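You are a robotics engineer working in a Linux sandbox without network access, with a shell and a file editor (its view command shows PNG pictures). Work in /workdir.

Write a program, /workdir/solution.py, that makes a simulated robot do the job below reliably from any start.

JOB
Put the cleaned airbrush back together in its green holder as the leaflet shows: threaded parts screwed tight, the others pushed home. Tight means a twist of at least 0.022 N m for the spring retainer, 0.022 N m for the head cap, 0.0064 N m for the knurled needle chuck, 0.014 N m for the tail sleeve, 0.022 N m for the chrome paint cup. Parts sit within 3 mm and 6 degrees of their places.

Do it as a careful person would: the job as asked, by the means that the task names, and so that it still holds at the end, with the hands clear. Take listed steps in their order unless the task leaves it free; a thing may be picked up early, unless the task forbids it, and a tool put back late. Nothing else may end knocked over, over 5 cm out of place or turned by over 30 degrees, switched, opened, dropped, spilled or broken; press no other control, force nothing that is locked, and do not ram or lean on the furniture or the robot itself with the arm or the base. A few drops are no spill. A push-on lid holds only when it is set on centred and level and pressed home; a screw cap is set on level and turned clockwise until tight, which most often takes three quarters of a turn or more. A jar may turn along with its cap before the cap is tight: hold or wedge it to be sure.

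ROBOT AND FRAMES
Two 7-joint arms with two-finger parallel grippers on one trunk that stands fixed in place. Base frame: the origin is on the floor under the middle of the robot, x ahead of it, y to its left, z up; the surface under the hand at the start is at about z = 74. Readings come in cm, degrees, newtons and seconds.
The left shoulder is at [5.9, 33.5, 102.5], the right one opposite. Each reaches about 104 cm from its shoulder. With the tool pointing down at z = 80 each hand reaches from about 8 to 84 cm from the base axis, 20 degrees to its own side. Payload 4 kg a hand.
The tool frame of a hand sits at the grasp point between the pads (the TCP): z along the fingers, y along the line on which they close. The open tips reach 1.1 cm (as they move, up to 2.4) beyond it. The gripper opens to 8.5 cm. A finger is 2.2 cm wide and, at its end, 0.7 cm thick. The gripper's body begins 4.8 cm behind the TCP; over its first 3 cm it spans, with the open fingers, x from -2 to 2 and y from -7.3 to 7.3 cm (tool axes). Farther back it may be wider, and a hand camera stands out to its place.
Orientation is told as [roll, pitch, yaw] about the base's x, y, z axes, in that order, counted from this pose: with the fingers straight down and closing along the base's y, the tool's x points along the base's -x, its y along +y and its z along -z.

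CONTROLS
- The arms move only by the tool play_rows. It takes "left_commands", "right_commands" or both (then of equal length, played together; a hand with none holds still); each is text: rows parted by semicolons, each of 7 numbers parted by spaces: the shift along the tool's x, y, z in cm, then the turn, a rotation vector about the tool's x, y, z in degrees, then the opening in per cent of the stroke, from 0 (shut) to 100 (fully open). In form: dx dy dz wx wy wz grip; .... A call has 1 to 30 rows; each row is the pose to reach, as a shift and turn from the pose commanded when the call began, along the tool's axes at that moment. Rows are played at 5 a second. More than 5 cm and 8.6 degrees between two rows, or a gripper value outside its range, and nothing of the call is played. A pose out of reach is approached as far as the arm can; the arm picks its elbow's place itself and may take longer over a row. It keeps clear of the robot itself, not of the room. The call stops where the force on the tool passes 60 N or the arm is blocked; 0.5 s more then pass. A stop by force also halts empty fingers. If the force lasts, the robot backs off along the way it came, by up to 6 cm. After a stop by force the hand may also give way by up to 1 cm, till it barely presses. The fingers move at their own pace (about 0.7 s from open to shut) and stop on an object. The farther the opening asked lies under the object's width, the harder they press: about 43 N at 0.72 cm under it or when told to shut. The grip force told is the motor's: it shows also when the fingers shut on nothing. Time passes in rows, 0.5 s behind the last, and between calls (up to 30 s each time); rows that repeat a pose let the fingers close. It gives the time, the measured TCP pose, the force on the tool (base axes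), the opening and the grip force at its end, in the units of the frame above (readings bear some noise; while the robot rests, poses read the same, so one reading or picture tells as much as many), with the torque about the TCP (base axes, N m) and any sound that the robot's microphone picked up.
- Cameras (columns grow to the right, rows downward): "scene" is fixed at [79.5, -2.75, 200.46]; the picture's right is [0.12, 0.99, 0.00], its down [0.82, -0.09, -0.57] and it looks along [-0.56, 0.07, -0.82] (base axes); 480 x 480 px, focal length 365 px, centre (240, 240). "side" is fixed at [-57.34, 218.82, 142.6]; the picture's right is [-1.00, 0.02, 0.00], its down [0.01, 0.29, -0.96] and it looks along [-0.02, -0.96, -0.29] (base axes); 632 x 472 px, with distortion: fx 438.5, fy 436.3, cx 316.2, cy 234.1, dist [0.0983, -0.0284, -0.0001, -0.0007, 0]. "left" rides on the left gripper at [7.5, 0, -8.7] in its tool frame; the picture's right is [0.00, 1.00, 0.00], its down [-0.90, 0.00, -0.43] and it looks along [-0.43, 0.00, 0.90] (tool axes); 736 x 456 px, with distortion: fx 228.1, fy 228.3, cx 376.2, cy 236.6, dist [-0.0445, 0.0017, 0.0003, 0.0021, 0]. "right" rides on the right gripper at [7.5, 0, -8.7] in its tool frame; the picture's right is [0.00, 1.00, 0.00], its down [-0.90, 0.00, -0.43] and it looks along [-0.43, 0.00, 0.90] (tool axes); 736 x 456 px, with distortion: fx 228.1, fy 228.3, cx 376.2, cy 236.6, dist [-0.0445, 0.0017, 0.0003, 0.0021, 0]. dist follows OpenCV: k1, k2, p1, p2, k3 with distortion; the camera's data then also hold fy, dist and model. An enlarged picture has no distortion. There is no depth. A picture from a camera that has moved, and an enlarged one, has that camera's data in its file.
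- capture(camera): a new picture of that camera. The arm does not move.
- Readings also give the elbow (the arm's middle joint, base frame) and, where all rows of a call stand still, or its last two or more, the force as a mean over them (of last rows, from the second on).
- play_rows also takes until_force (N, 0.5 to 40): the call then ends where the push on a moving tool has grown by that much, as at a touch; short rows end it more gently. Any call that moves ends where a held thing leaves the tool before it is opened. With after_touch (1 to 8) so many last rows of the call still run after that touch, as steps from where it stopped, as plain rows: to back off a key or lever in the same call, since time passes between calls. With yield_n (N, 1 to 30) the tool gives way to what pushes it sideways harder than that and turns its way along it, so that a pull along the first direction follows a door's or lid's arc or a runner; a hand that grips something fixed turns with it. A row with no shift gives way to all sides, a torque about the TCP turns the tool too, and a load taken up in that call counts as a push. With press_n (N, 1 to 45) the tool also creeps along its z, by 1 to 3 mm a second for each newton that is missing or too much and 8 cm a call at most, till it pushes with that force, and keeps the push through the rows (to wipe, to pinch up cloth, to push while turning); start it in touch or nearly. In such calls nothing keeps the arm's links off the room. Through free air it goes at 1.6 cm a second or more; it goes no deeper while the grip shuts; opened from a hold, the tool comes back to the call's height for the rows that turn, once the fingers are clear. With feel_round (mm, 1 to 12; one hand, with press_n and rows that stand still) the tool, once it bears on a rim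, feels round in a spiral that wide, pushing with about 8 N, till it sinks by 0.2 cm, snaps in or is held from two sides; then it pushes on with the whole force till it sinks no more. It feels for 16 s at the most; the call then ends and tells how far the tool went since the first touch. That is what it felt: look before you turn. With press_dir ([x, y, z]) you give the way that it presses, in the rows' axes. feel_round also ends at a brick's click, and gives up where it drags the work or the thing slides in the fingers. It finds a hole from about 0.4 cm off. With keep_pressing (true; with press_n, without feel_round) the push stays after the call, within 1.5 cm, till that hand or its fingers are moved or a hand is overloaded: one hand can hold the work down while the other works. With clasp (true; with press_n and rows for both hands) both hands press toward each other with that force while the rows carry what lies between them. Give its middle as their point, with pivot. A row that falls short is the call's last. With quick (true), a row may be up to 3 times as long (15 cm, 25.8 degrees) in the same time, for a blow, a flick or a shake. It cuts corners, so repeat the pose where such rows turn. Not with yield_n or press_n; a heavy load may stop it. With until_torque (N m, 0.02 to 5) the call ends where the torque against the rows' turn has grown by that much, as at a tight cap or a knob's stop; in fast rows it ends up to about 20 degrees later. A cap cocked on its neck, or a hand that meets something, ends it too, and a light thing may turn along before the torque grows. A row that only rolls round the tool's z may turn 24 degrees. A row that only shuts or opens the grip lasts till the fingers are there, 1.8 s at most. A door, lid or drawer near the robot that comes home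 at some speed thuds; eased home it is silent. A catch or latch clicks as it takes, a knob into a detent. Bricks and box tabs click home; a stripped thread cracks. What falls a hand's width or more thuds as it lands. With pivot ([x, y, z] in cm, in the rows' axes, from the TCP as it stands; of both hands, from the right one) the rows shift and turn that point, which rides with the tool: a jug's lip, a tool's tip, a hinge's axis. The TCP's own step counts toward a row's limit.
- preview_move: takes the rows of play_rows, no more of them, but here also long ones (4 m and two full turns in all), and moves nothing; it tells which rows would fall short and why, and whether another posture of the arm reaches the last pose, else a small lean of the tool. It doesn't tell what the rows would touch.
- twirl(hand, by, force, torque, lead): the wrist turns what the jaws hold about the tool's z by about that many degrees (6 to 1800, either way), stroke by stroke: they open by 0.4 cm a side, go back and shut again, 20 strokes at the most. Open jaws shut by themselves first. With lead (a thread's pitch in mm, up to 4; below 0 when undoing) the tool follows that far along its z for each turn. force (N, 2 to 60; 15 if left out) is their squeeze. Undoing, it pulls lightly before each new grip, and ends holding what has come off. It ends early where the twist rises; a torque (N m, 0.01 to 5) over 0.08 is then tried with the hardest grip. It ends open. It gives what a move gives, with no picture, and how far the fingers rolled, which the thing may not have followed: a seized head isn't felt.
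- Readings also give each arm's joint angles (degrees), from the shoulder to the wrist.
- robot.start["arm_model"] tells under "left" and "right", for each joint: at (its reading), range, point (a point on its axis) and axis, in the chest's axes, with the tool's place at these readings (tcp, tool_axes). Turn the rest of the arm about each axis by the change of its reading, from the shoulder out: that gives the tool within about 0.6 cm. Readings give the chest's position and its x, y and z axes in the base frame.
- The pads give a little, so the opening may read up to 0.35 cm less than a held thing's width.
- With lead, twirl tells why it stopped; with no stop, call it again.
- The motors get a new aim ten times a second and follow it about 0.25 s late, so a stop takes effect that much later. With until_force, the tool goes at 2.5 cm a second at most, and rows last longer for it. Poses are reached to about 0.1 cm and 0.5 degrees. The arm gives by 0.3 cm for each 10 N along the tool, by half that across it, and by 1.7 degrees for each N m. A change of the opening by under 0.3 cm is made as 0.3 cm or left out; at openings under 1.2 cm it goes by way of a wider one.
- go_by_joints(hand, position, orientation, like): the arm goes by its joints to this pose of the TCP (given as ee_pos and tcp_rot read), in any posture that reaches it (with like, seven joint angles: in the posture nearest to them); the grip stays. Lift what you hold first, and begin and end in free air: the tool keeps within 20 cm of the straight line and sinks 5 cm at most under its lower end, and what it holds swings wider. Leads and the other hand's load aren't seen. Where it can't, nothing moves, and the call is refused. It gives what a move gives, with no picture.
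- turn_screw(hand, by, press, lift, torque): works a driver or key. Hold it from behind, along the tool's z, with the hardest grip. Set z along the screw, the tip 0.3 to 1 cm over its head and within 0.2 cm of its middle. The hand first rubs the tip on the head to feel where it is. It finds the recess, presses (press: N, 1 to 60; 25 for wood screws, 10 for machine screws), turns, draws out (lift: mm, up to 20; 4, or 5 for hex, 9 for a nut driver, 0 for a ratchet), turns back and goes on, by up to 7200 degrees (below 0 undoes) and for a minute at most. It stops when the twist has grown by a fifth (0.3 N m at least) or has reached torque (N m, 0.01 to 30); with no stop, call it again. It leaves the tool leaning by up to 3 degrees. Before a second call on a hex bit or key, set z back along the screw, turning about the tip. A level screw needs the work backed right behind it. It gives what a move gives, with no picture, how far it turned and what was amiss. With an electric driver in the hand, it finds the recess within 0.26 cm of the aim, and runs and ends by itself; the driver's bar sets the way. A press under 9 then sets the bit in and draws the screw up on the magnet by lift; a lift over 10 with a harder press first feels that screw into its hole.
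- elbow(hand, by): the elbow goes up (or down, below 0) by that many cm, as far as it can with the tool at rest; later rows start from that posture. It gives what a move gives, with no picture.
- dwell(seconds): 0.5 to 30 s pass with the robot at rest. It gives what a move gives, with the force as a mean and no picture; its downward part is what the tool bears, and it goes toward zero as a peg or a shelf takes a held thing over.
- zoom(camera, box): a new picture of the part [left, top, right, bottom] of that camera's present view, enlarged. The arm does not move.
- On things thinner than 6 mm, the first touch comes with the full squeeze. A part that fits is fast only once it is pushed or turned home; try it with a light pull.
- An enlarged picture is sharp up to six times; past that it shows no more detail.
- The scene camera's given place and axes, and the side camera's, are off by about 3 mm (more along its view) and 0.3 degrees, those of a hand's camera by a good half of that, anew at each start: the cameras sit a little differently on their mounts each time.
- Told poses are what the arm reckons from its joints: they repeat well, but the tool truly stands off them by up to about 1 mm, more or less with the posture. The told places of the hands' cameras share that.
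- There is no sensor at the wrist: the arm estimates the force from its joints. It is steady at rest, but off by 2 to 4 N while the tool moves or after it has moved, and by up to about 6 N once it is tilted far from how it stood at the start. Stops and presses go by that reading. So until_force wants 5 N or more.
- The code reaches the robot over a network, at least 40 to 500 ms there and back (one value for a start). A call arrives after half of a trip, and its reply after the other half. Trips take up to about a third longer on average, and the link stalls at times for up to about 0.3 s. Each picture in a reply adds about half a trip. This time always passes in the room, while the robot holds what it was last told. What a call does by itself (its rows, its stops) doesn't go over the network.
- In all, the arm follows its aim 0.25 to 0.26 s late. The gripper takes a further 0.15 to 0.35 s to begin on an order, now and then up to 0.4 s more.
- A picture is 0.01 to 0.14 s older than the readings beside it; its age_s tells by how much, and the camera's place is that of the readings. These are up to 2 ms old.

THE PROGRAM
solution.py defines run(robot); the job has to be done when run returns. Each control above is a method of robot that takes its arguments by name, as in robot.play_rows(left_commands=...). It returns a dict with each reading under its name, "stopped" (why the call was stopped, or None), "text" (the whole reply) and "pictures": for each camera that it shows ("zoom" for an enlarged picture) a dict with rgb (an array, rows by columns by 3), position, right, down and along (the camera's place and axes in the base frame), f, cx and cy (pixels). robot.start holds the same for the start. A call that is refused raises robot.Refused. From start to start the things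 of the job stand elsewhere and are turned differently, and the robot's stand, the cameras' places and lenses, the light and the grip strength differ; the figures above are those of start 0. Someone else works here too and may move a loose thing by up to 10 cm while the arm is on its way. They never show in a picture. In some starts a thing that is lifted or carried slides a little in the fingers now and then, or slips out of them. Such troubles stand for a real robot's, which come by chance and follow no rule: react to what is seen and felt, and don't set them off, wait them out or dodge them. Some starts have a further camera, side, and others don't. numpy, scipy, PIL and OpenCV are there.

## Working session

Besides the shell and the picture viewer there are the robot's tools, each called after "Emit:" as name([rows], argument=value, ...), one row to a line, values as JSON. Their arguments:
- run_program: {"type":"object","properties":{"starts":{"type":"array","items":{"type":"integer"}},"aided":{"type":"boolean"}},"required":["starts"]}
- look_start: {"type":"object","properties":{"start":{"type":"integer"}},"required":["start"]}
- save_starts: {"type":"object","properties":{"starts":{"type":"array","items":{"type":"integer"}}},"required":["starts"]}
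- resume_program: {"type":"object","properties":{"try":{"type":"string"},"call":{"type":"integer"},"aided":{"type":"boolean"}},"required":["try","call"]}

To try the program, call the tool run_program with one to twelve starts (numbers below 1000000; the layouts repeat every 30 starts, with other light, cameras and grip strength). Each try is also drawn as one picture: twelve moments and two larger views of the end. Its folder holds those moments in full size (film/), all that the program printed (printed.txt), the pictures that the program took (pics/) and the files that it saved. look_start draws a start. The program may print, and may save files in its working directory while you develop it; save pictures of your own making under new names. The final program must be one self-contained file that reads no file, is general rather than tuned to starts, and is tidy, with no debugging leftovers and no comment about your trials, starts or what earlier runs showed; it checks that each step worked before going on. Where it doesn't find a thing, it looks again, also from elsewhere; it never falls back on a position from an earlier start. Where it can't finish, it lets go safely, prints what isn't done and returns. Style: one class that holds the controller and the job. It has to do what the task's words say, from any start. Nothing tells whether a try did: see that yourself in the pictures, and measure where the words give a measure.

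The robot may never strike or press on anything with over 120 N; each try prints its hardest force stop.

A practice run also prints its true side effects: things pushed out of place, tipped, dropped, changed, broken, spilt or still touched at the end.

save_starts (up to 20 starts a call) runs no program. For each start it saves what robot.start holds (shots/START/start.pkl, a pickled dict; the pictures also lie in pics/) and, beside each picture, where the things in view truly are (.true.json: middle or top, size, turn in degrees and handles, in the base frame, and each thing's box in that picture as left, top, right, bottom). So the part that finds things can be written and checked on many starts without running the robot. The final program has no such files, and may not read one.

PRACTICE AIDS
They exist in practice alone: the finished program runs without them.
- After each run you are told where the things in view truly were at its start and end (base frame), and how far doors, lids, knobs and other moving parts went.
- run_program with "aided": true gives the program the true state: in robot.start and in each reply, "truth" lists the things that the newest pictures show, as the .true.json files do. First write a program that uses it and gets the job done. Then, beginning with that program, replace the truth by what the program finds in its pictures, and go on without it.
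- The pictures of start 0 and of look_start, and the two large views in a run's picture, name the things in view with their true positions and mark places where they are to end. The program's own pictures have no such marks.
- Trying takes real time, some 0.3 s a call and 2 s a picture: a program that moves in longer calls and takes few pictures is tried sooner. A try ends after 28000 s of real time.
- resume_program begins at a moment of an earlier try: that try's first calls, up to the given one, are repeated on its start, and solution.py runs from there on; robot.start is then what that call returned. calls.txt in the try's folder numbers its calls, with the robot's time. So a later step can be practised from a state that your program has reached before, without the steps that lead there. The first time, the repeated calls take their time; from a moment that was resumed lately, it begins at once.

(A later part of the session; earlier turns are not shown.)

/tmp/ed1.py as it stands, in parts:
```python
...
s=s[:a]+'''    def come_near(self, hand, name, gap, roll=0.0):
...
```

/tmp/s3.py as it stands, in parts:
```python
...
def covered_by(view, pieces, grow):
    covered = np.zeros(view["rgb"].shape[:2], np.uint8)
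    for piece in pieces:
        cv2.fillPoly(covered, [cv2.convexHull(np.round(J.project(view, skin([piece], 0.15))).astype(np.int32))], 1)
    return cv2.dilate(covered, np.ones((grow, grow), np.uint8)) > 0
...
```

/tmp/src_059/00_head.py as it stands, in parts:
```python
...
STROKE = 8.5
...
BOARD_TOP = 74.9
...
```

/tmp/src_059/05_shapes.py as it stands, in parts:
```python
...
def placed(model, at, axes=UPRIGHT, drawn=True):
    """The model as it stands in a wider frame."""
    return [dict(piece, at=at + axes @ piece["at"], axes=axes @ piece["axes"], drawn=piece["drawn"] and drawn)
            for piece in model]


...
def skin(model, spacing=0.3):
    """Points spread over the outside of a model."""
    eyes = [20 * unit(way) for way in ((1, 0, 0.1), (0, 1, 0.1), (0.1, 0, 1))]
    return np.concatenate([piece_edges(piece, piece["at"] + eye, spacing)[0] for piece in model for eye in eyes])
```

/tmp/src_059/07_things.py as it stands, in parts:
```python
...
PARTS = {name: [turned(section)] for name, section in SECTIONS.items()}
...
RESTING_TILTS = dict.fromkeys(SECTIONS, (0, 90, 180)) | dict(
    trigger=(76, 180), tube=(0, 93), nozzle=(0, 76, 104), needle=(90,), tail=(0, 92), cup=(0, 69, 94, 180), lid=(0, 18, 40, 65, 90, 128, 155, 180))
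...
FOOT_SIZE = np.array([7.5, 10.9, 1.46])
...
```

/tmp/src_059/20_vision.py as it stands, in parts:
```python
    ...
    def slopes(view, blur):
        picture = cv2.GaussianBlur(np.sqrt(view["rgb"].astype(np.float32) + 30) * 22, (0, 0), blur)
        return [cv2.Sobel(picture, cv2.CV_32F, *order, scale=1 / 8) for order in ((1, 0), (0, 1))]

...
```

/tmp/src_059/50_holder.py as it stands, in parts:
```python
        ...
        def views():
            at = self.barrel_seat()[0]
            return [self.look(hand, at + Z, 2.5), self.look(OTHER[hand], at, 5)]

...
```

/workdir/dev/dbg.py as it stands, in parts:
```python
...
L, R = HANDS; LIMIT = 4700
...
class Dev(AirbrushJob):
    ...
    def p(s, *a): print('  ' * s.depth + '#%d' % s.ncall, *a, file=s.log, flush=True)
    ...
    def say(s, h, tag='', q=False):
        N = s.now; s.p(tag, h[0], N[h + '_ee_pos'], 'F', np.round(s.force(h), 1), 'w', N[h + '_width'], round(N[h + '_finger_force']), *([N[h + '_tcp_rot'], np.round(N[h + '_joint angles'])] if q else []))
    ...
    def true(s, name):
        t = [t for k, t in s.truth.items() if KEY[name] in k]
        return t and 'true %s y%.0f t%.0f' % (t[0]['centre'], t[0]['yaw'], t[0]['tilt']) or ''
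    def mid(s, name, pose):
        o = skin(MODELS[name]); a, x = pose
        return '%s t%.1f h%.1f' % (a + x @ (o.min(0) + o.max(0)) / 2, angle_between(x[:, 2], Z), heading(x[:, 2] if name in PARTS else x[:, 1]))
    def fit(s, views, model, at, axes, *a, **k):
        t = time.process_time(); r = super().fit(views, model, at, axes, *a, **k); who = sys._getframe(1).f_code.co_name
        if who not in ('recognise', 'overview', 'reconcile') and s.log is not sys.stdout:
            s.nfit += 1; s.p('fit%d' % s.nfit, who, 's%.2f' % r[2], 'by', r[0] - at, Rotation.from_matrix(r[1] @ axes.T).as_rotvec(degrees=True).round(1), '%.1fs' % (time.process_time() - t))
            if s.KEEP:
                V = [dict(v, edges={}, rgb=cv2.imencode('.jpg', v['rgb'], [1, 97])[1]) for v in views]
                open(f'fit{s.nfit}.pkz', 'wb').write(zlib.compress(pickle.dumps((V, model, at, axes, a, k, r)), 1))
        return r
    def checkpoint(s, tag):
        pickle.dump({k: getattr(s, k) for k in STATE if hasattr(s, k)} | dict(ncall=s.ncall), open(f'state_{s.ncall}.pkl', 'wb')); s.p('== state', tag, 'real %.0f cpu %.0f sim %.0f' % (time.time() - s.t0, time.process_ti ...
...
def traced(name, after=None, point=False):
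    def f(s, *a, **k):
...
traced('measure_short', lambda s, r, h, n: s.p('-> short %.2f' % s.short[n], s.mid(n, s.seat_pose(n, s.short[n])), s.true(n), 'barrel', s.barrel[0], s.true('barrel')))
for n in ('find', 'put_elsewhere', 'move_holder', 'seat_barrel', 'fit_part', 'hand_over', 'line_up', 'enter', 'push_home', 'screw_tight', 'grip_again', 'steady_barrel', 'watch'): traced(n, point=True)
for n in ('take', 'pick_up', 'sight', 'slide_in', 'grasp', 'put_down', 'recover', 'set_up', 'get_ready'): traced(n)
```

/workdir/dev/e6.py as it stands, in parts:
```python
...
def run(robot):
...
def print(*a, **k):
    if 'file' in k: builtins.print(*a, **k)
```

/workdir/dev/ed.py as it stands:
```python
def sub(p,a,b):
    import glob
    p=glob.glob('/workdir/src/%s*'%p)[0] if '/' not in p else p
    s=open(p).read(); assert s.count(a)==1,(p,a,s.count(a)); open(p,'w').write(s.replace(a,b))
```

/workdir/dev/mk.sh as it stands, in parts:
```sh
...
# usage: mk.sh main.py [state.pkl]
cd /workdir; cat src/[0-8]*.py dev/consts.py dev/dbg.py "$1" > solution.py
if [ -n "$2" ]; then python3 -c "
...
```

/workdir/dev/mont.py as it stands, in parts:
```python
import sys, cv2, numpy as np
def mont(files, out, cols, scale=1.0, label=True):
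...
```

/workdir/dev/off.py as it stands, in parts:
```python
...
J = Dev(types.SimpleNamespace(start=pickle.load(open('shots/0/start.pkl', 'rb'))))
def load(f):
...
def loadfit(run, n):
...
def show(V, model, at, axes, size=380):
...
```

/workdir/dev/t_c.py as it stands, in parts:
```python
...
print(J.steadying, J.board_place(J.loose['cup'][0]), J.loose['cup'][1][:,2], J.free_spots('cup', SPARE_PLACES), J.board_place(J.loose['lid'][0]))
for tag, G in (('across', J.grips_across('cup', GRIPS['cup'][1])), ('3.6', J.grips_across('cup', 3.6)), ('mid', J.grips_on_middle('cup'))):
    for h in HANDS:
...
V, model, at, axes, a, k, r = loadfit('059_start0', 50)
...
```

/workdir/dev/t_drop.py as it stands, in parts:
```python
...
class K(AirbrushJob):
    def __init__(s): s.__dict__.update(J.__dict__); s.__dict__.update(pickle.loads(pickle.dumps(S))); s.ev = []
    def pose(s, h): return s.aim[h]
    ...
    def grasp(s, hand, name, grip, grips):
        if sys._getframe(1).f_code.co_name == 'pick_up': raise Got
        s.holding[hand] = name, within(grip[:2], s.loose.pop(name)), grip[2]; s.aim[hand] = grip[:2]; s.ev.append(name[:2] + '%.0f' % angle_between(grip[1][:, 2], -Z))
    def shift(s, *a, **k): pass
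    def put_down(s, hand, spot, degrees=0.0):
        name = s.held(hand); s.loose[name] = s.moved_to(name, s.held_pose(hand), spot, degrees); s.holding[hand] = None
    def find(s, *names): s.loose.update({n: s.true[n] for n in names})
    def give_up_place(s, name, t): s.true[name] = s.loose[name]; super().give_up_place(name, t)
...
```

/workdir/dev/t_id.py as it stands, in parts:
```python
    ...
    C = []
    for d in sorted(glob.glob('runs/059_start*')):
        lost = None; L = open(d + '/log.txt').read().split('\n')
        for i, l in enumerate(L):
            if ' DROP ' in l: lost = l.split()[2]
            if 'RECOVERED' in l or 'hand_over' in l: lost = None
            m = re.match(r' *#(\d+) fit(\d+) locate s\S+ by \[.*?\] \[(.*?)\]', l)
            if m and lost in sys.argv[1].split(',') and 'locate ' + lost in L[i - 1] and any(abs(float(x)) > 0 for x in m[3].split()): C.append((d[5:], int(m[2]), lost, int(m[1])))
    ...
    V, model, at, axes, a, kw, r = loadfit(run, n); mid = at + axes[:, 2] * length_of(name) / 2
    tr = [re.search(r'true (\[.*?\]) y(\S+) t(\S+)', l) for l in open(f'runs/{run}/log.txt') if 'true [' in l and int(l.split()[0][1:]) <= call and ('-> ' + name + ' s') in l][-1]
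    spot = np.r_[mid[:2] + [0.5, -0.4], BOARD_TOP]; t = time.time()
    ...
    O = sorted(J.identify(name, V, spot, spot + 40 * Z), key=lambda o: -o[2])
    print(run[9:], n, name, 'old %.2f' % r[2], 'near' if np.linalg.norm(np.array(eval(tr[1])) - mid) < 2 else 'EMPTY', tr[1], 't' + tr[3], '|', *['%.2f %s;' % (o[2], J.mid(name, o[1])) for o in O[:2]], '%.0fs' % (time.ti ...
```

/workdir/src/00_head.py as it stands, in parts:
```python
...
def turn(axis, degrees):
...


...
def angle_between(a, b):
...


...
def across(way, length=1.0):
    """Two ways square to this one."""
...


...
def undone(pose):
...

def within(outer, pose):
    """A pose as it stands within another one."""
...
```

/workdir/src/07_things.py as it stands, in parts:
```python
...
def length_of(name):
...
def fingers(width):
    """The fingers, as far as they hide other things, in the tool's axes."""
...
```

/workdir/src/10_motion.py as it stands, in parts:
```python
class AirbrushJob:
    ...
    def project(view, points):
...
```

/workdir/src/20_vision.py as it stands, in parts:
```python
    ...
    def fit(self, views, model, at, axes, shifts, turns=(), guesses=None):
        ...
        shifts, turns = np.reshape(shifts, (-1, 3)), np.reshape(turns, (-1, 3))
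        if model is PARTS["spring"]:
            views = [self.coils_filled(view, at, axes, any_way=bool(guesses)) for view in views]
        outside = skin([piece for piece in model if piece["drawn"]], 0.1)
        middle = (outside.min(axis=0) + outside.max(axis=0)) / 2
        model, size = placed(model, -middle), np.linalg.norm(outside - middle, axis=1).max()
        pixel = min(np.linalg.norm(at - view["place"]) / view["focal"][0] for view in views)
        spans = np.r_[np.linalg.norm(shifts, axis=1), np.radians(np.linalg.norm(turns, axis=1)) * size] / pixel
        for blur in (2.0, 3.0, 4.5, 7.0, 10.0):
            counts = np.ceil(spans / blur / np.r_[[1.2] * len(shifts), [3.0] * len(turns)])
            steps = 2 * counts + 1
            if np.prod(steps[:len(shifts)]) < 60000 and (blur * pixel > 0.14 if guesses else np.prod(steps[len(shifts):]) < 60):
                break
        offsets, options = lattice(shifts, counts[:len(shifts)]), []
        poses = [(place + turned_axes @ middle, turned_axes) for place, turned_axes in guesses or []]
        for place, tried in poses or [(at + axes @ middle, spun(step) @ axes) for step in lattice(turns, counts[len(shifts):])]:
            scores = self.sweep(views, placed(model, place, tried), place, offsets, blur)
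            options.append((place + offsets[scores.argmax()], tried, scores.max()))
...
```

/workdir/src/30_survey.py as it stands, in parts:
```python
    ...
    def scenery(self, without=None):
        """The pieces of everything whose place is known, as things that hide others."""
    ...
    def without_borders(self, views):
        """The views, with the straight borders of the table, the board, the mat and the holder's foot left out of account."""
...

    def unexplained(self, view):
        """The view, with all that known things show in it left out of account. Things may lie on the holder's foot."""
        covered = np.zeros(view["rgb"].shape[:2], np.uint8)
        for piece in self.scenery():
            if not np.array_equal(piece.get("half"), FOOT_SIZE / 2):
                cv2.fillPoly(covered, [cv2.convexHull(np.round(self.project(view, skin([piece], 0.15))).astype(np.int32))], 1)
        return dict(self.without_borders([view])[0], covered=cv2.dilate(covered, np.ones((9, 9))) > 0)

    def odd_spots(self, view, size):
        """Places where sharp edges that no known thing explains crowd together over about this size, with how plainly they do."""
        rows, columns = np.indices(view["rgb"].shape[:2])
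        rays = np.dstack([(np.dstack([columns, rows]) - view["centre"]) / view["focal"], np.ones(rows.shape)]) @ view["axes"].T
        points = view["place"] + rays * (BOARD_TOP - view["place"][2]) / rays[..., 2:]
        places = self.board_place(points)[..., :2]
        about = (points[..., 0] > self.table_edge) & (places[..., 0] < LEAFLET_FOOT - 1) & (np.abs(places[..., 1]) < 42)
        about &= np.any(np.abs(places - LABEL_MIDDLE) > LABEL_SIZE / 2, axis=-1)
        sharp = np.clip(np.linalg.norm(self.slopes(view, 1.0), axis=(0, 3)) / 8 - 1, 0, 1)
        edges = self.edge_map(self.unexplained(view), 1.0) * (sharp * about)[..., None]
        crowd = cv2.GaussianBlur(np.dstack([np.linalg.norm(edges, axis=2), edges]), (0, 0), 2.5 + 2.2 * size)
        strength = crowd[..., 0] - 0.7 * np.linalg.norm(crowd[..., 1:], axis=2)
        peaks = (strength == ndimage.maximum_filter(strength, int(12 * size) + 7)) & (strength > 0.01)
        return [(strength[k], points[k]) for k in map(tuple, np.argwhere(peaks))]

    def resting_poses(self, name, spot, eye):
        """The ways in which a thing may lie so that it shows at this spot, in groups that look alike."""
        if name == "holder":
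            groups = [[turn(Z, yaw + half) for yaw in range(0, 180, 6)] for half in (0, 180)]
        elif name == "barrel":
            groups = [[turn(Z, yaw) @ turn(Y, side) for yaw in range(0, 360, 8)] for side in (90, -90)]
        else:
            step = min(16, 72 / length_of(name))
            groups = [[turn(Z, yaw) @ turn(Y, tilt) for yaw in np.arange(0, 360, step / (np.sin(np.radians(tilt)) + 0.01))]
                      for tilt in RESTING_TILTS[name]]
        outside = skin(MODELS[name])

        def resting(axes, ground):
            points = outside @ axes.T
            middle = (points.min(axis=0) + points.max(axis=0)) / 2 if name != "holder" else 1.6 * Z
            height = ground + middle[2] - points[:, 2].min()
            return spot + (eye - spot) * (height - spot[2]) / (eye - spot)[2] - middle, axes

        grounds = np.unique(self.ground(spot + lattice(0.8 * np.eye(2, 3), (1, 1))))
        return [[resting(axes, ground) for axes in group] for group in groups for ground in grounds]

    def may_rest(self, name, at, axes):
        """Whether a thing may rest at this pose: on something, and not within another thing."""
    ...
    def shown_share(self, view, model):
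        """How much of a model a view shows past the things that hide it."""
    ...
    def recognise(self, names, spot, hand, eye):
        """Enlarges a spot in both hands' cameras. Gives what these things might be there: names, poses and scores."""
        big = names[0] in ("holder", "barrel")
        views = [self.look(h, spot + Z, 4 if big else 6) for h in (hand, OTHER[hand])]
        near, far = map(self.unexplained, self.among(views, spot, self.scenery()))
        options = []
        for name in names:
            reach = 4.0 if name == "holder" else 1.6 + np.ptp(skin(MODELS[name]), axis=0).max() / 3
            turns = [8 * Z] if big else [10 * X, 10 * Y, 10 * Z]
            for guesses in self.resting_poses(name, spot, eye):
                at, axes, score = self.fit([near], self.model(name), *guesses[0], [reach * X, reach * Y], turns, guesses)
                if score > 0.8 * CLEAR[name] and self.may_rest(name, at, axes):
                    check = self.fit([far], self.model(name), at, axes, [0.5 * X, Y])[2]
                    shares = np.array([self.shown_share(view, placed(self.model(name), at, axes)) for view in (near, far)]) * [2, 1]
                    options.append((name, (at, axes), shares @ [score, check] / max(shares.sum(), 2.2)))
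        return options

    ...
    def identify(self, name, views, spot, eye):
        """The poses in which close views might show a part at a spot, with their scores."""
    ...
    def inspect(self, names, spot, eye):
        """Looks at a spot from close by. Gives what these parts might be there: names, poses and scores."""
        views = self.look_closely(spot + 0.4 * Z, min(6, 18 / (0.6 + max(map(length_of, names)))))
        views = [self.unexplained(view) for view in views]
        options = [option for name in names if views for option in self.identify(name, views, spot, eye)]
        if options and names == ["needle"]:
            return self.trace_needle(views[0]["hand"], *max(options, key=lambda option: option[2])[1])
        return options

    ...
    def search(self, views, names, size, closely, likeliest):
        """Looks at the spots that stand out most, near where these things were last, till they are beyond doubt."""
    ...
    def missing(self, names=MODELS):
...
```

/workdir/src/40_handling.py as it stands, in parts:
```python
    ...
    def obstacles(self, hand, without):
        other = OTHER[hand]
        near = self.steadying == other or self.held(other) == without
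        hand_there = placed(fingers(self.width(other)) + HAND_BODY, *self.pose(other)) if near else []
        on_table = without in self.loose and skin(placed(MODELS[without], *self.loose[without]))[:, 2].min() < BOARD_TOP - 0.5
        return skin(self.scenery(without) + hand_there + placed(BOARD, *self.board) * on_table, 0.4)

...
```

```bash
cd /workdir && python3 - <<'E'
exec(open('dev/ed.py').read())
sub('30_', '''            step = min(16, 72 / length_of(name))
            groups = [[turn(Z, yaw) @ turn(Y, tilt) for yaw in np.arange(0, 360, step / (np.sin(np.radians(tilt)) + 0.01))]
                      for tilt in RESTING_TILTS[name]]
''', '''            step = min(16, 72 / length_of(name))
            yaws = {tilt: np.arange(0, 360, step / (np.sin(np.radians(tilt)) + 0.01)) for tilt in RESTING_TILTS[name]}
            groups = [[turn(Z, yaw) @ turn(Y, tilt) for yaw in third]
                      for tilt in yaws for third in np.array_split(yaws[tilt], 3) if len(third)]
''')
sub('dev/dbg.py', "for n in ('find', 'put_elsewhere',", """traced('inspect', lambda s, R, *a: [s.p('->', r[0], 's%.2f' % r[2], s.mid(r[0], r[1]), s.true(r[0])) for r in sorted(R, key=lambda r: -r[2])[:2]] or s.p('-> none at', a[1], s.true(a[0][0])))
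traced('look_at_seat', lambda s, r, n, *a: n in s.missing() or s.p('-> IN SEAT', n, s.short.get(n), s.true(n)))
traced('touch_down', lambda s, r, h, *a: s.say(h, '->'))
traced('look_closely', lambda s, r, p, t: s.p('-> at', p, r and r[0]['tools'][r[0]['hand']][0]))
traced('overview', point=True)
for n in ('put_elsewhere',""")
sub('dev/dbg.py', "('recognise', 'overview', 'reconcile')", "('recognise', 'overview', 'reconcile', 'identify')")
sub('dev/dbg.py', "    def checkpoint(s, tag):", """    def identify(s, name, views, spot, eye):
        if s.log is not sys.stdout:
            V = [dict(v, edges={}, rgb=cv2.imencode('.jpg', v['rgb'], [1, 97])[1]) for v in views]
            open(f'id{s.ncall}.pkz', 'wb').write(zlib.compress(pickle.dumps((V, name, spot, eye, s.true(name))), 1)); s.checkpoint('identify')
        return super().identify(name, views, spot, eye)
    def checkpoint(s, tag):""")
sub('dev/t_drop.py', "    def find(s, *names): s.loose.update({n: s.true[n] for n in names})", "    def find(s): s.loose.update({n: s.true[n] for n in s.missing()})")
sub('dev/t_drop.py', "s.ev = []", "s.ev = []; s.failed_grips = []")
sub('dev/t_drop.py', "s.holding[hand] = name, within(grip[:2], s.loose.pop(name)), grip[2];", "s.true[name] = s.loose[name]; s.holding[hand] = name, within(grip[:2], s.loose.pop(name)), grip[2];")
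sub('dev/t_drop.py', "s.holding[hand] = None\n", "s.holding[hand] = None; s.true[name] = s.loose[name]\n")
E
dev/mk.sh dev/e6.py; (timeout 200 python3 dev/t_id.py > /tmp/id.txt 2>&1 &) ; sed -i "s/grips_on_middle/grips_anywhere/; s/^for tag, G.*/for tag, G in (('across', J.grips_across('cup', GRIPS['cup'][1])), ('3.6', J.grips_across('cup', 3.6)), ('mid', J.grips_anywhere('cup'))):\n    print(tag, J.best_grip(HANDS, 'cup', G))\nraise SystemExit\nif 0:/" dev/t_c.py; python3 dev/t_c.py; timeout 100 python3 dev/t_drop.py trigger,cap,needle,cup 6; cat /tmp/id.txt
```

```text
right [-2.73 19.05  0.55] [ 0.75 -0.56  0.34] [(2, 0), (8, 3), (8, -4), (-4, 0)] [ 5.01 27.02  0.  ]
Traceback (most recent call last):
  File "/workdir/dev/t_c.py", line 5, in <module>
    print(tag, J.best_grip(HANDS, 'cup', G))
               ~~~~~~~~~~~^^^^^^^^^^^^^^^^^
  File "<string>", line 1214, in best_grip
  File "<string>", line 1191, in obstacles
TypeError: can't multiply sequence by non-int of type 'numpy.bool'
Traceback (most recent call last):
  File "/workdir/dev/t_drop.py", line 39, in <module>
    try: j.set_up(); j.pick_up(name, hands)
                     ~~~~~~~~~^^^^^^^^^^^^^
  File "<string>", line 1550, in pick_up
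  File "<string>", line 1214, in best_grip
  File "<string>", line 1191, in obstacles
TypeError: can't multiply sequence by non-int of type 'numpy.bool'
```

```bash
cd /workdir && python3 - <<'E'
exec(open('dev/ed.py').read())
sub('40_', "hand_there + placed(BOARD, *self.board) * on_table, 0.4)", "hand_there + (placed(BOARD, *self.board) if on_table else []), 0.4)")
E
python3 dev/t_c.py 2>&1 | tr '\n' ' ' | cut -c1-900; echo; timeout 100 python3 dev/t_drop.py trigger,cap,needle,cup 8; cat /tmp/id.txt
```

```text
right [-2.73 19.05  0.55] [ 0.75 -0.56  0.34] [(2, 0), (8, 3), (8, -4), (-4, 0)] [ 5.01 27.02  0.  ] across ('left', (array([37.65, 18.42, 77.57]), array([[ 0.77, -0.6 , -0.21],        [-0.58, -0.8 ,  0.16],        [-0.26,  0.  , -0.97]]), np.float64(1.08))) 3.6 (None, None) mid ('right', (array([38.01, 18.15, 77.58]), array([[-0.73,  0.6 , -0.34],        [ 0.54,  0.8 ,  0.25],        [ 0.42, -0.  , -0.91]]), np.float64(2.229481585460981))) 

trigger ; {'ok': 3, 'ok tr0': 1, 'ok tr25': 4} ; 4.6s
cap ; {'ok ca25': 3, 'ok': 2, 'ok ca0': 1, 'ok ca55': 1, 'ok ca45': 1} ; 3.7s
needle ; {'ok': 6, 'ok ne25': 2} ; 2.2s
0 50 trigger old 0.33 near [43.3, 1.6, 75.4] t78 | 0.26 [43.61  1.02 75.81] t108.1 h172.4; 0.24 [43.06  0.86 75.73] t50.4 h38.9; 4s
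2 41 trigger old 0.29 near [30.0, -4.1, 75.0] t180 | 0.22 [29.85 -4.3  75.  ] t164.9 h303.1; 0.19 [30.   -3.75 74.47] t72.8 h265.2; 6s
10 51 chuck old 0.46 near [26.6, -11.0, 74.4] t90 | 0.40 [ 26.5  -11.3   74.44] t96.4 h35.6; 0.36 [ 26.31 -11.36  74.6 ] t5.3 h212.3; 2s
9 52 chuck old 0.43 near [41.0, -3.7, 75.3] t90 | 0.27 [40.73 -3.78 75.5 ] t6.8 h235.3; 0.24 [41.27 -3.19 75.34] t101.5 h77.1; 2s
9 69 spring old 0.21 EMPTY [39.9, -0.9, 75.3] t90 | 0.52 [44.19 -0.81 75.31] t86.3 h137.6; 0.38 [45.14 -0.52 75.31] t82.8 h317.4; 5s
6 70 tube old 0.20 EMPTY [37.0, 6.6, 75.2] t93 | 0.60 [63.04 18.52 75.25] t88.8 h127.8; 0.45 [62.35 19.52 76.07] t115.4 h306.5; 5s
```

```bash
cd /workdir && cat > dev/t_id2.py <<'E'
src = open('/workdir/dev/t_id.py').read()
src = src.replace("    print(run[9:]", "    IM.append(np.hstack(show(V, PARTS[name], *O[0][1], size=260)))\n    print(run[9:]")
IM = []
exec(src)
cv2.imwrite('v/a.png', np.vstack([np.hstack(IM[k:k+2]) for k in range(0, len(IM) - 1, 2)]))
E
python3 dev/t_id2.py >/dev/null
```

```text
(no output)
```

View /workdir/v/a.png

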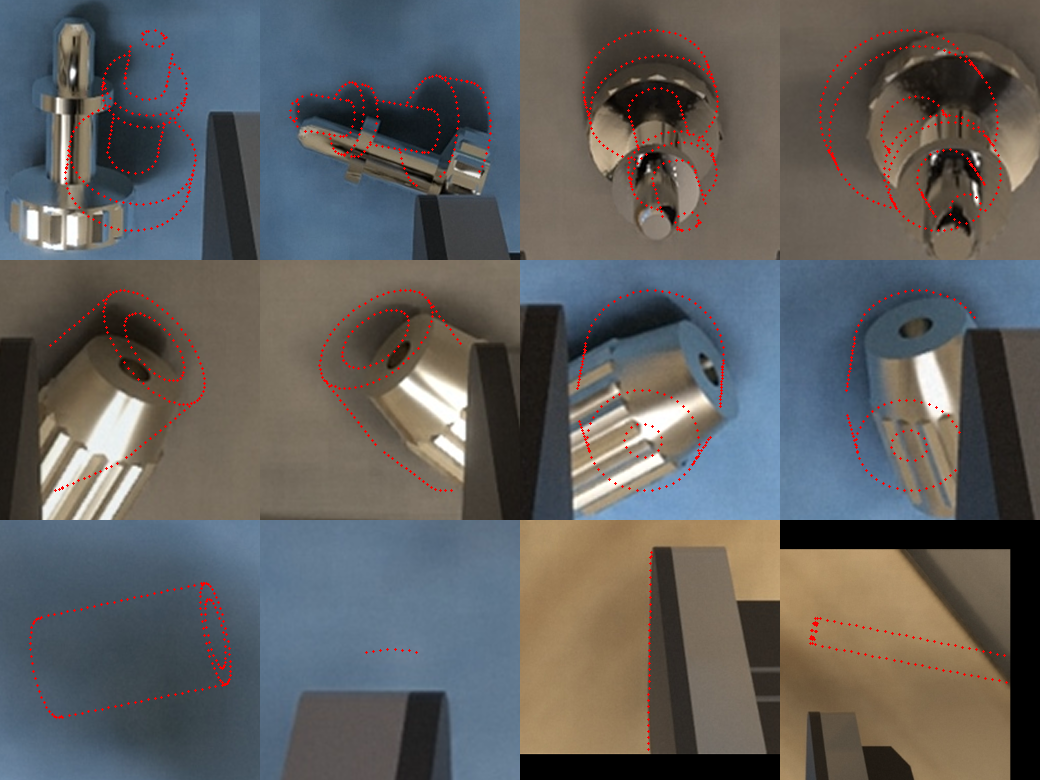

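```bash
cd /workdir && cat > dev/t_id3.py <<'E'
exec(open('/workdir/dev/off.py').read())
IM = []
for run, n, name, call in [('059_start0', 50, 'trigger', 278), ('059_start2', 41, 'trigger', 207), ('059_start10', 51, 'chuck', 340), ('059_start9', 52, 'chuck', 369)]:
    k = max(int(f.split('_')[-1][:-4]) for f in glob.glob(f'runs/{run}/state_*.pkl') if int(f.split('_')[-1][:-4]) <= call)
    J.__dict__.update(pickle.load(open(f'runs/{run}/state_{k}.pkl', 'rb'))); J.loose.pop(name, None)
    V, model, at, axes, a, kw, r = loadfit(run, n); mid = at + axes[:, 2] * length_of(name) / 2
    U = [J.unexplained(v) for v in V]
    print(run, 'covered', [round(u['covered'].mean(), 2) for u in U], 'px', np.linalg.norm(at - V[0]['place']) / V[0]['focal'][0], V[0]['rgb'].shape)
    best = []
    spot = np.r_[mid[:2], BOARD_TOP]
    for g in J.resting_poses(name, spot, spot + 40 * Z):
        best.append(J.fit(V, PARTS[name], *g[0], [1.0 * X, Y, 0.4 * Z], [10 * X, 10 * Y, 10 * Z], g))
    b = max(best, key=lambda r: r[2]); p = skin(placed(PARTS[name], *b[:2]), .1)
    print('  s%.2f' % b[2], J.mid(name, b[:2]), 'lowest %.2f' % p[:, 2].min(), [round(J.fit([v], PARTS[name], *b[:2], across(b[0] - v['place'], .1))[2], 2) for v in V])
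    IM.append(np.hstack(show(V, PARTS[name], *b[:2], size=260)))
cv2.imwrite('v/a.png', np.vstack([np.hstack(IM[k:k+2]) for k in range(0, len(IM) - 1, 2)]))
E
python3 dev/t_id3.py
```

```text
059_start0 covered [np.float64(0.08), np.float64(0.03)] px 0.012144619303912346 (454, 736, 3)
  s0.30 [42.92  1.2  75.27] t38.1 h31.1 lowest 74.42 [np.float64(0.32), np.float64(0.29)]
059_start2 covered [np.float64(0.0), np.float64(0.0)] px 0.01108008505645462 (454, 736, 3)
  s0.30 [29.87 -5.03 75.11] t4.3 h255.4 lowest 74.11 [np.float64(0.43), np.float64(0.16)]
059_start10 covered [np.float64(0.0), np.float64(0.0)] px 0.011681260486584352 (454, 736, 3)
  s0.40 [ 26.58 -11.29  74.23] t116.7 h194.5 lowest 73.66 [np.float64(0.44), np.float64(0.34)]
059_start9 covered [np.float64(0.0), np.float64(0.0)] px 0.011860538437344477 (454, 736, 3)
  s0.44 [41.05 -3.78 74.93] t72.8 h339.4 lowest 74.34 [np.float64(0.52), np.float64(0.36)]
```

View /workdir/v/a.png

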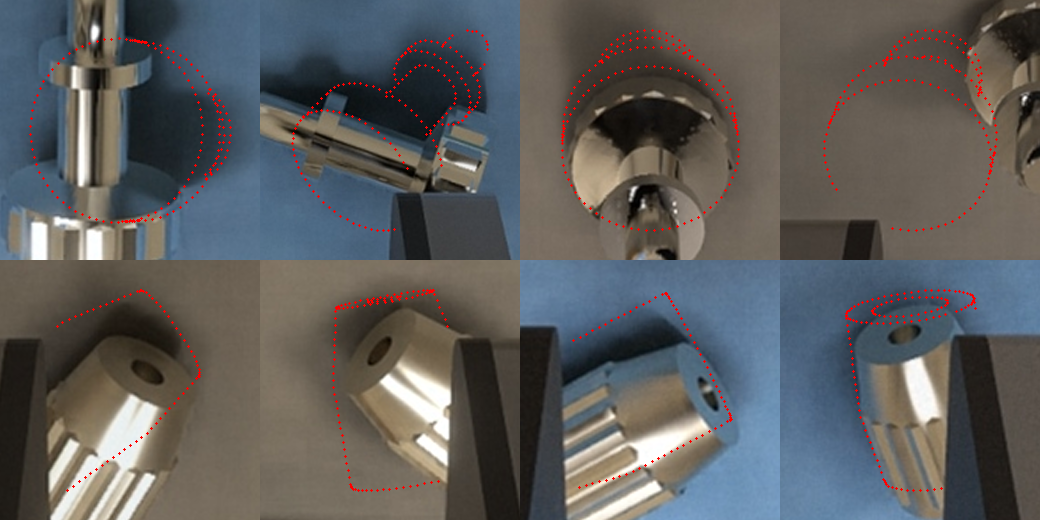

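```bash
cd /workdir && python3 - <<'E'
exec(open('dev/ed.py').read())
sub('20_', '''        for blur in (2.0, 3.0, 4.5, 7.0, 10.0):
            counts''', '''        for blur in views[0].get("blurs", (2.0, 3.0, 4.5, 7.0, 10.0)):
            counts''')
sub('30_', '''    def odd_spots(self, view, size):''', '''    def in_focus(self, view):
        """A close view, with the fingers, soft shadows and all that is blank left out of account too."""
        view = self.unexplained(view)
        sharp = (np.linalg.norm(self.slopes(view, 1.0), axis=(0, 3)) > SHARP).astype(np.uint8)
        for piece in placed(fingers(STROKE), *view["tools"][view["hand"]]):
            cv2.fillPoly(sharp, [cv2.convexHull(np.round(self.project(view, skin([piece]))).astype(np.int32))], 0)
        return dict(view, covered=view["covered"] | (cv2.dilate(sharp, np.ones((NEAR, NEAR))) == 0), blurs=BLURS)

    def odd_spots(self, view, size):''')
E
cat > dev/t_id4.py <<'E'
exec(open('/workdir/dev/off.py').read())
import re, multiprocessing as mp
cv2.setNumThreads(1)
C = []
for d in sorted(glob.glob('runs/059_start*')):
    lost = None; L = open(d + '/log.txt').read().split('\n')
    for i, l in enumerate(L):
        if ' DROP ' in l: lost = l.split()[2]
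        if 'RECOVERED' in l or 'hand_over' in l: lost = None
        m = re.match(r' *#(\d+) fit(\d+) locate s\S+ by \[.*?\] \[(.*?)\]', l)
        if m and lost and 'locate ' + lost in L[i - 1] and any(abs(float(x)) > 0 for x in m[3].split()): C.append((d[9:], int(m[2]), lost, int(m[1])))
want = sys.argv[1].split(',')
C = [c for c in C if c[0][5:] + ':%d' % c[1] in want or c[2] in want]
exec(sys.argv[2])
def one(c):
    run, n, name, call = c; run = '059_' + run
    k = max(int(f.split('_')[-1][:-4]) for f in glob.glob(f'runs/{run}/state_*.pkl') if int(f.split('_')[-1][:-4]) <= call)
    J.__dict__.update(pickle.load(open(f'runs/{run}/state_{k}.pkl', 'rb'))); J.loose.pop(name, None)
    V, model, at, axes, a, kw, r = loadfit(run, n); mid = at + axes[:, 2] * length_of(name) / 2
    tr = [re.search(r'true (\[.*?\]) y(\S+) t(\S+)', l) for l in open(f'runs/{run}/log.txt') if 'true [' in l and int(l.split()[0][1:]) <= call and ('-> ' + name + ' s') in l][-1]
    spot = np.r_[mid[:2] + [0.5, -0.4], BOARD_TOP]; t = time.time()
    V = [{k: v for k, v in view.items() if k != 'near'} for view in V]
    def foc(v):
        global fingers
        f0 = fingers; own = placed([p for p in v['hiding'][:12] if np.linalg.norm(p['at'] - v['place']) < 15], *undone(v['tools'][v['hand']])); fingers = lambda w: own
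        try: return J.in_focus(v)
        finally: fingers = f0
    V = [foc(v) for v in V]
    O = sorted(J.identify(name, V, spot, spot + 40 * Z), key=lambda o: -o[2]) or [(name, (at, axes), 0)]
    T = np.array(eval(tr[1]))
    ims = show([dict(v, rgb=np.where(v['covered'][..., None], v['rgb'] // 2, v['rgb'])) for v in V], PARTS[name], *O[0][1], size=170)
    cv2.putText(ims[0], '%s:%d %.2f' % (run[9:], n, O[0][2]), (3, 14), 0, .5, (0, 255, 255))
    return '%s:%d %s %s t%s | %.2f t%.0f (%.2f) %.0fs' % (run[9:], n, name, 'near' if np.linalg.norm(T - mid) < 2 else 'EMPTY', tr[3], O[0][2], angle_between(O[0][1][1][:, 2], Z), O[min(1, len(O) - 1)][2], time.time() - t), np.hstack(ims)
with mp.Pool(2) as p: Rr = p.map(one, C, 1)
print(*[r[0] for r in Rr], sep='\n'); IM = [r[1] for r in Rr]; IM += [IM[0] * 0] * (-len(IM) % 4)
cv2.imwrite('v/a.png', np.vstack([np.hstack(IM[k:k+4]) for k in range(0, len(IM), 4)]))
E
export OMP_NUM_THREADS=1 OPENBLAS_NUM_THREADS=1; python3 dev/t_id4.py 0:50,2:41,10:51,9:52,9:69,6:70,10:47,9:54,8:53,8:57,6:47,2:67 "SHARP=8;NEAR=15;BLURS=(4.5,)"
```

```text
0:50 trigger near t78 | 0.48 t79 (0.24) 6s
10:47 chuck near t90 | 0.45 t89 (0.42) 2s
10:51 chuck near t90 | 0.33 t97 (0.26) 2s
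2:41 trigger near t180 | 0.57 t180 (0.23) 6s
2:67 tube near t93 | 0.69 t94 (0.48) 13s
6:47 retainer near t90 | 0.48 t91 (0.47) 8s
6:70 tube EMPTY t93 | 0.38 t91 (0.20) 10s
8:53 nozzle EMPTY t105 | 0.50 t108 (0.30) 3s
8:57 nozzle near t105 | 0.51 t107 (0.31) 3s
9:52 chuck near t90 | 0.75 t90 (0.35) 2s
9:54 chuck near t90 | 0.44 t88 (0.18) 2s
9:69 spring EMPTY t90 | -0.00 t0 (-0.00) 5s
```

View /workdir/v/a.png

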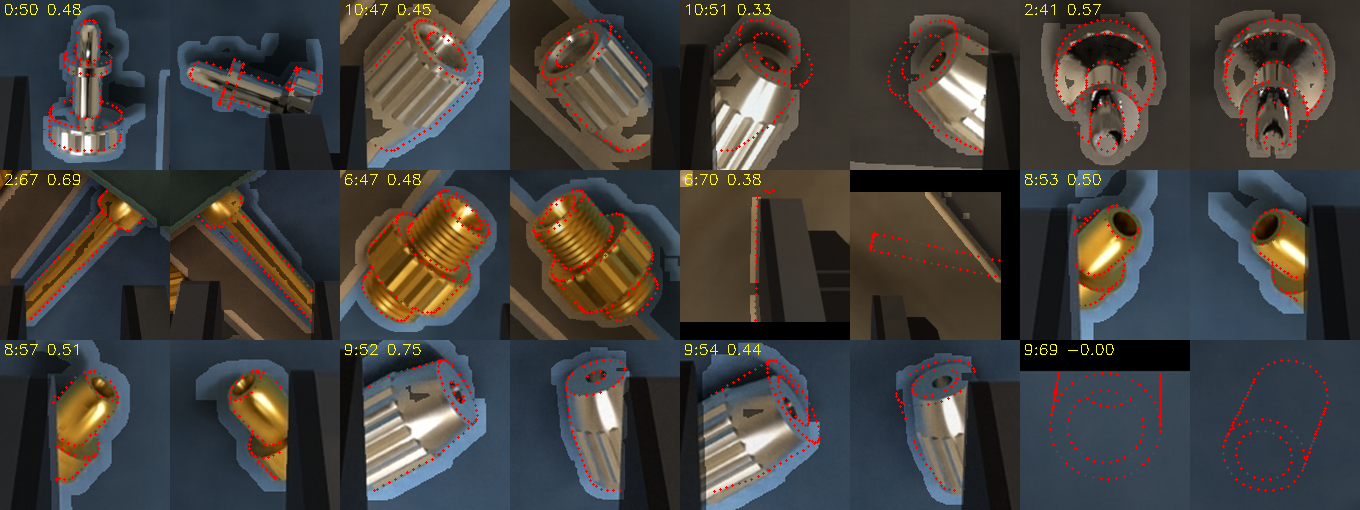

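```bash
cd /workdir && python3 - <<'E'
exec(open('dev/ed.py').read())
sub('30_', '''        sharp = (np.linalg.norm(self.slopes(view, 1.0), axis=(0, 3)) > SHARP).astype(np.uint8)
        for piece in placed(fingers(STROKE), *view["tools"][view["hand"]]):
            cv2.fillPoly(sharp, [cv2.convexHull(np.round(self.project(view, skin([piece]))).astype(np.int32))], 0)
        return dict(view, covered=view["covered"] | (cv2.dilate(sharp, np.ones((NEAR, NEAR))) == 0), blurs=BLURS)
''', '''        covered = view["covered"] | self.covered_by(view, placed(fingers(STROKE), *view["tools"][view["hand"]]), 17)
        sharp = (np.linalg.norm(self.slopes(view, 1.0), axis=(0, 3)) > SHARP) & ~covered
        return dict(view, covered=covered | ~ndimage.maximum_filter(sharp, NEAR), blurs=BLURS)
''')
sub('30_', '''    def unexplained(self, view):
        """The view, with all that known things show in it left out of account. Things may lie on the holder's foot."""
        covered = np.zeros(view["rgb"].shape[:2], np.uint8)
        for piece in self.scenery():
            if not np.array_equal(piece.get("half"), FOOT_SIZE / 2):
                cv2.fillPoly(covered, [cv2.convexHull(np.round(self.project(view, skin([piece], 0.15))).astype(np.int32))], 1)
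        return dict(self.without_borders([view])[0], covered=cv2.dilate(covered, np.ones((9, 9))) > 0)
''', '''    def covered_by(self, view, pieces, margin):
        covered = np.zeros(view["rgb"].shape[:2], np.uint8)
        for piece in pieces:
            points = skin([piece], 0.15)
            points = points[(points - view["place"]) @ view["axes"][:, 2] > 2]
            if len(points):
                cv2.fillPoly(covered, [cv2.convexHull(np.round(self.project(view, points)).astype(np.int32))], 1)
        return ndimage.maximum_filter(covered, margin) > 0

    def unexplained(self, view):
        """The view, with all that known things show in it left out of account. Things may lie on the holder's foot."""
        pieces = [piece for piece in self.scenery() if not np.array_equal(piece.get("half"), FOOT_SIZE / 2)]
        return dict(self.without_borders([view])[0], covered=self.covered_by(view, pieces, 9))
''')
sub('30_', '''        for guesses in self.resting_poses(name, spot, eye):
            at, axes, score = self.fit(views, PARTS[name], *guesses[0], [reach * X, reach * Y], [10 * X, 10 * Y, 10 * Z], guesses)
            if self.may_rest(name, at, axes):
                shown = np.mean([self.shown_share(view, placed(PARTS[name], at, axes)) for view in views])
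                options.append((name, (at, axes), score * min(1, shown / 0.6)))
''', '''        bare = [dict(view, hiding=[]) for view in views]
        for guesses in self.resting_poses(name, spot, eye):
            at, axes, score = self.fit(bare, PARTS[name], *guesses[0], [reach * X, reach * Y], [10 * X, 10 * Y, 10 * Z], guesses)
            if self.may_rest(name, at, axes):
                shown = np.mean([self.shown_share(view, placed(PARTS[name], at, axes)) for view in views])
                options.append((name, (at, axes), score / max(shown, 0.65)))
''')
sub('30_', "views = [self.unexplained(view) for view in views]", "views = [self.in_focus(view) for view in views]")
E
export OMP_NUM_THREADS=1 OPENBLAS_NUM_THREADS=1; python3 dev/t_id4.py trigger,chuck,spring,cap,nozzle,retainer "SHARP=8;NEAR=15;BLURS=(4.5,); C=C[::2][:32]" | paste - -
```

```text
0:50 trigger near t78 | 0.48 t78 (0.19) 5s	0:78 spring near t90 | 0.56 t98 (0.56) 5s
0:83 spring near t90 | 0.48 t90 (0.48) 5s	0:93 chuck near t90 | 0.54 t89 (0.40) 2s
10:47 chuck near t90 | 0.40 t88 (0.36) 2s	10:53 chuck near t90 | 0.35 t80 (0.30) 3s
10:61 chuck EMPTY t90 | 0.32 t3 (0.31) 2s	10:76 retainer EMPTY t90 | 0.45 t89 (0.45) 5s
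10:84 retainer EMPTY t120 | 0.24 t84 (0.23) 10s	11:74 nozzle near t105 | 0.64 t105 (0.30) 3s
17:41 nozzle near t105 | 0.77 t104 (0.46) 4s	17:47 nozzle near t105 | 0.67 t104 (0.42) 3s
17:51 nozzle near t105 | 0.67 t103 (0.41) 3s	17:55 nozzle near t105 | 0.64 t105 (0.37) 3s
2:44 spring EMPTY t90 | 0.39 t76 (0.36) 5s	2:48 spring EMPTY t90 | 0.06 t90 (0.02) 9s
2:54 retainer near t90 | 0.48 t89 (0.47) 6s	2:59 retainer EMPTY t120 | 0.25 t90 (0.20) 10s
6:47 retainer near t90 | 0.48 t91 (0.47) 6s	6:53 retainer near t90 | 0.58 t89 (0.58) 6s
6:59 retainer EMPTY t90 | 0.59 t90 (0.59) 5s	7:55 cap near t97 | 0.49 t95 (0.36) 3s
7:57 cap near t97 | 0.49 t95 (0.36) 3s	7:79 trigger near t180 | 0.71 t180 (0.23) 5s
7:84 trigger near t0 | 0.80 t2 (0.66) 10s	7:87 trigger EMPTY t180 | 0.21 t116 (0.20) 5s
8:49 nozzle near t105 | 0.61 t105 (0.34) 3s	8:55 nozzle near t105 | 0.36 t109 (0.25) 2s
8:75 cap near t97 | 0.43 t95 (0.41) 2s	8:86 cap EMPTY t97 | 0.49 t93 (0.20) 3s
9:54 chuck near t90 | 0.68 t90 (0.37) 2s	9:59 chuck near t90 | 0.64 t88 (0.44) 2s
```

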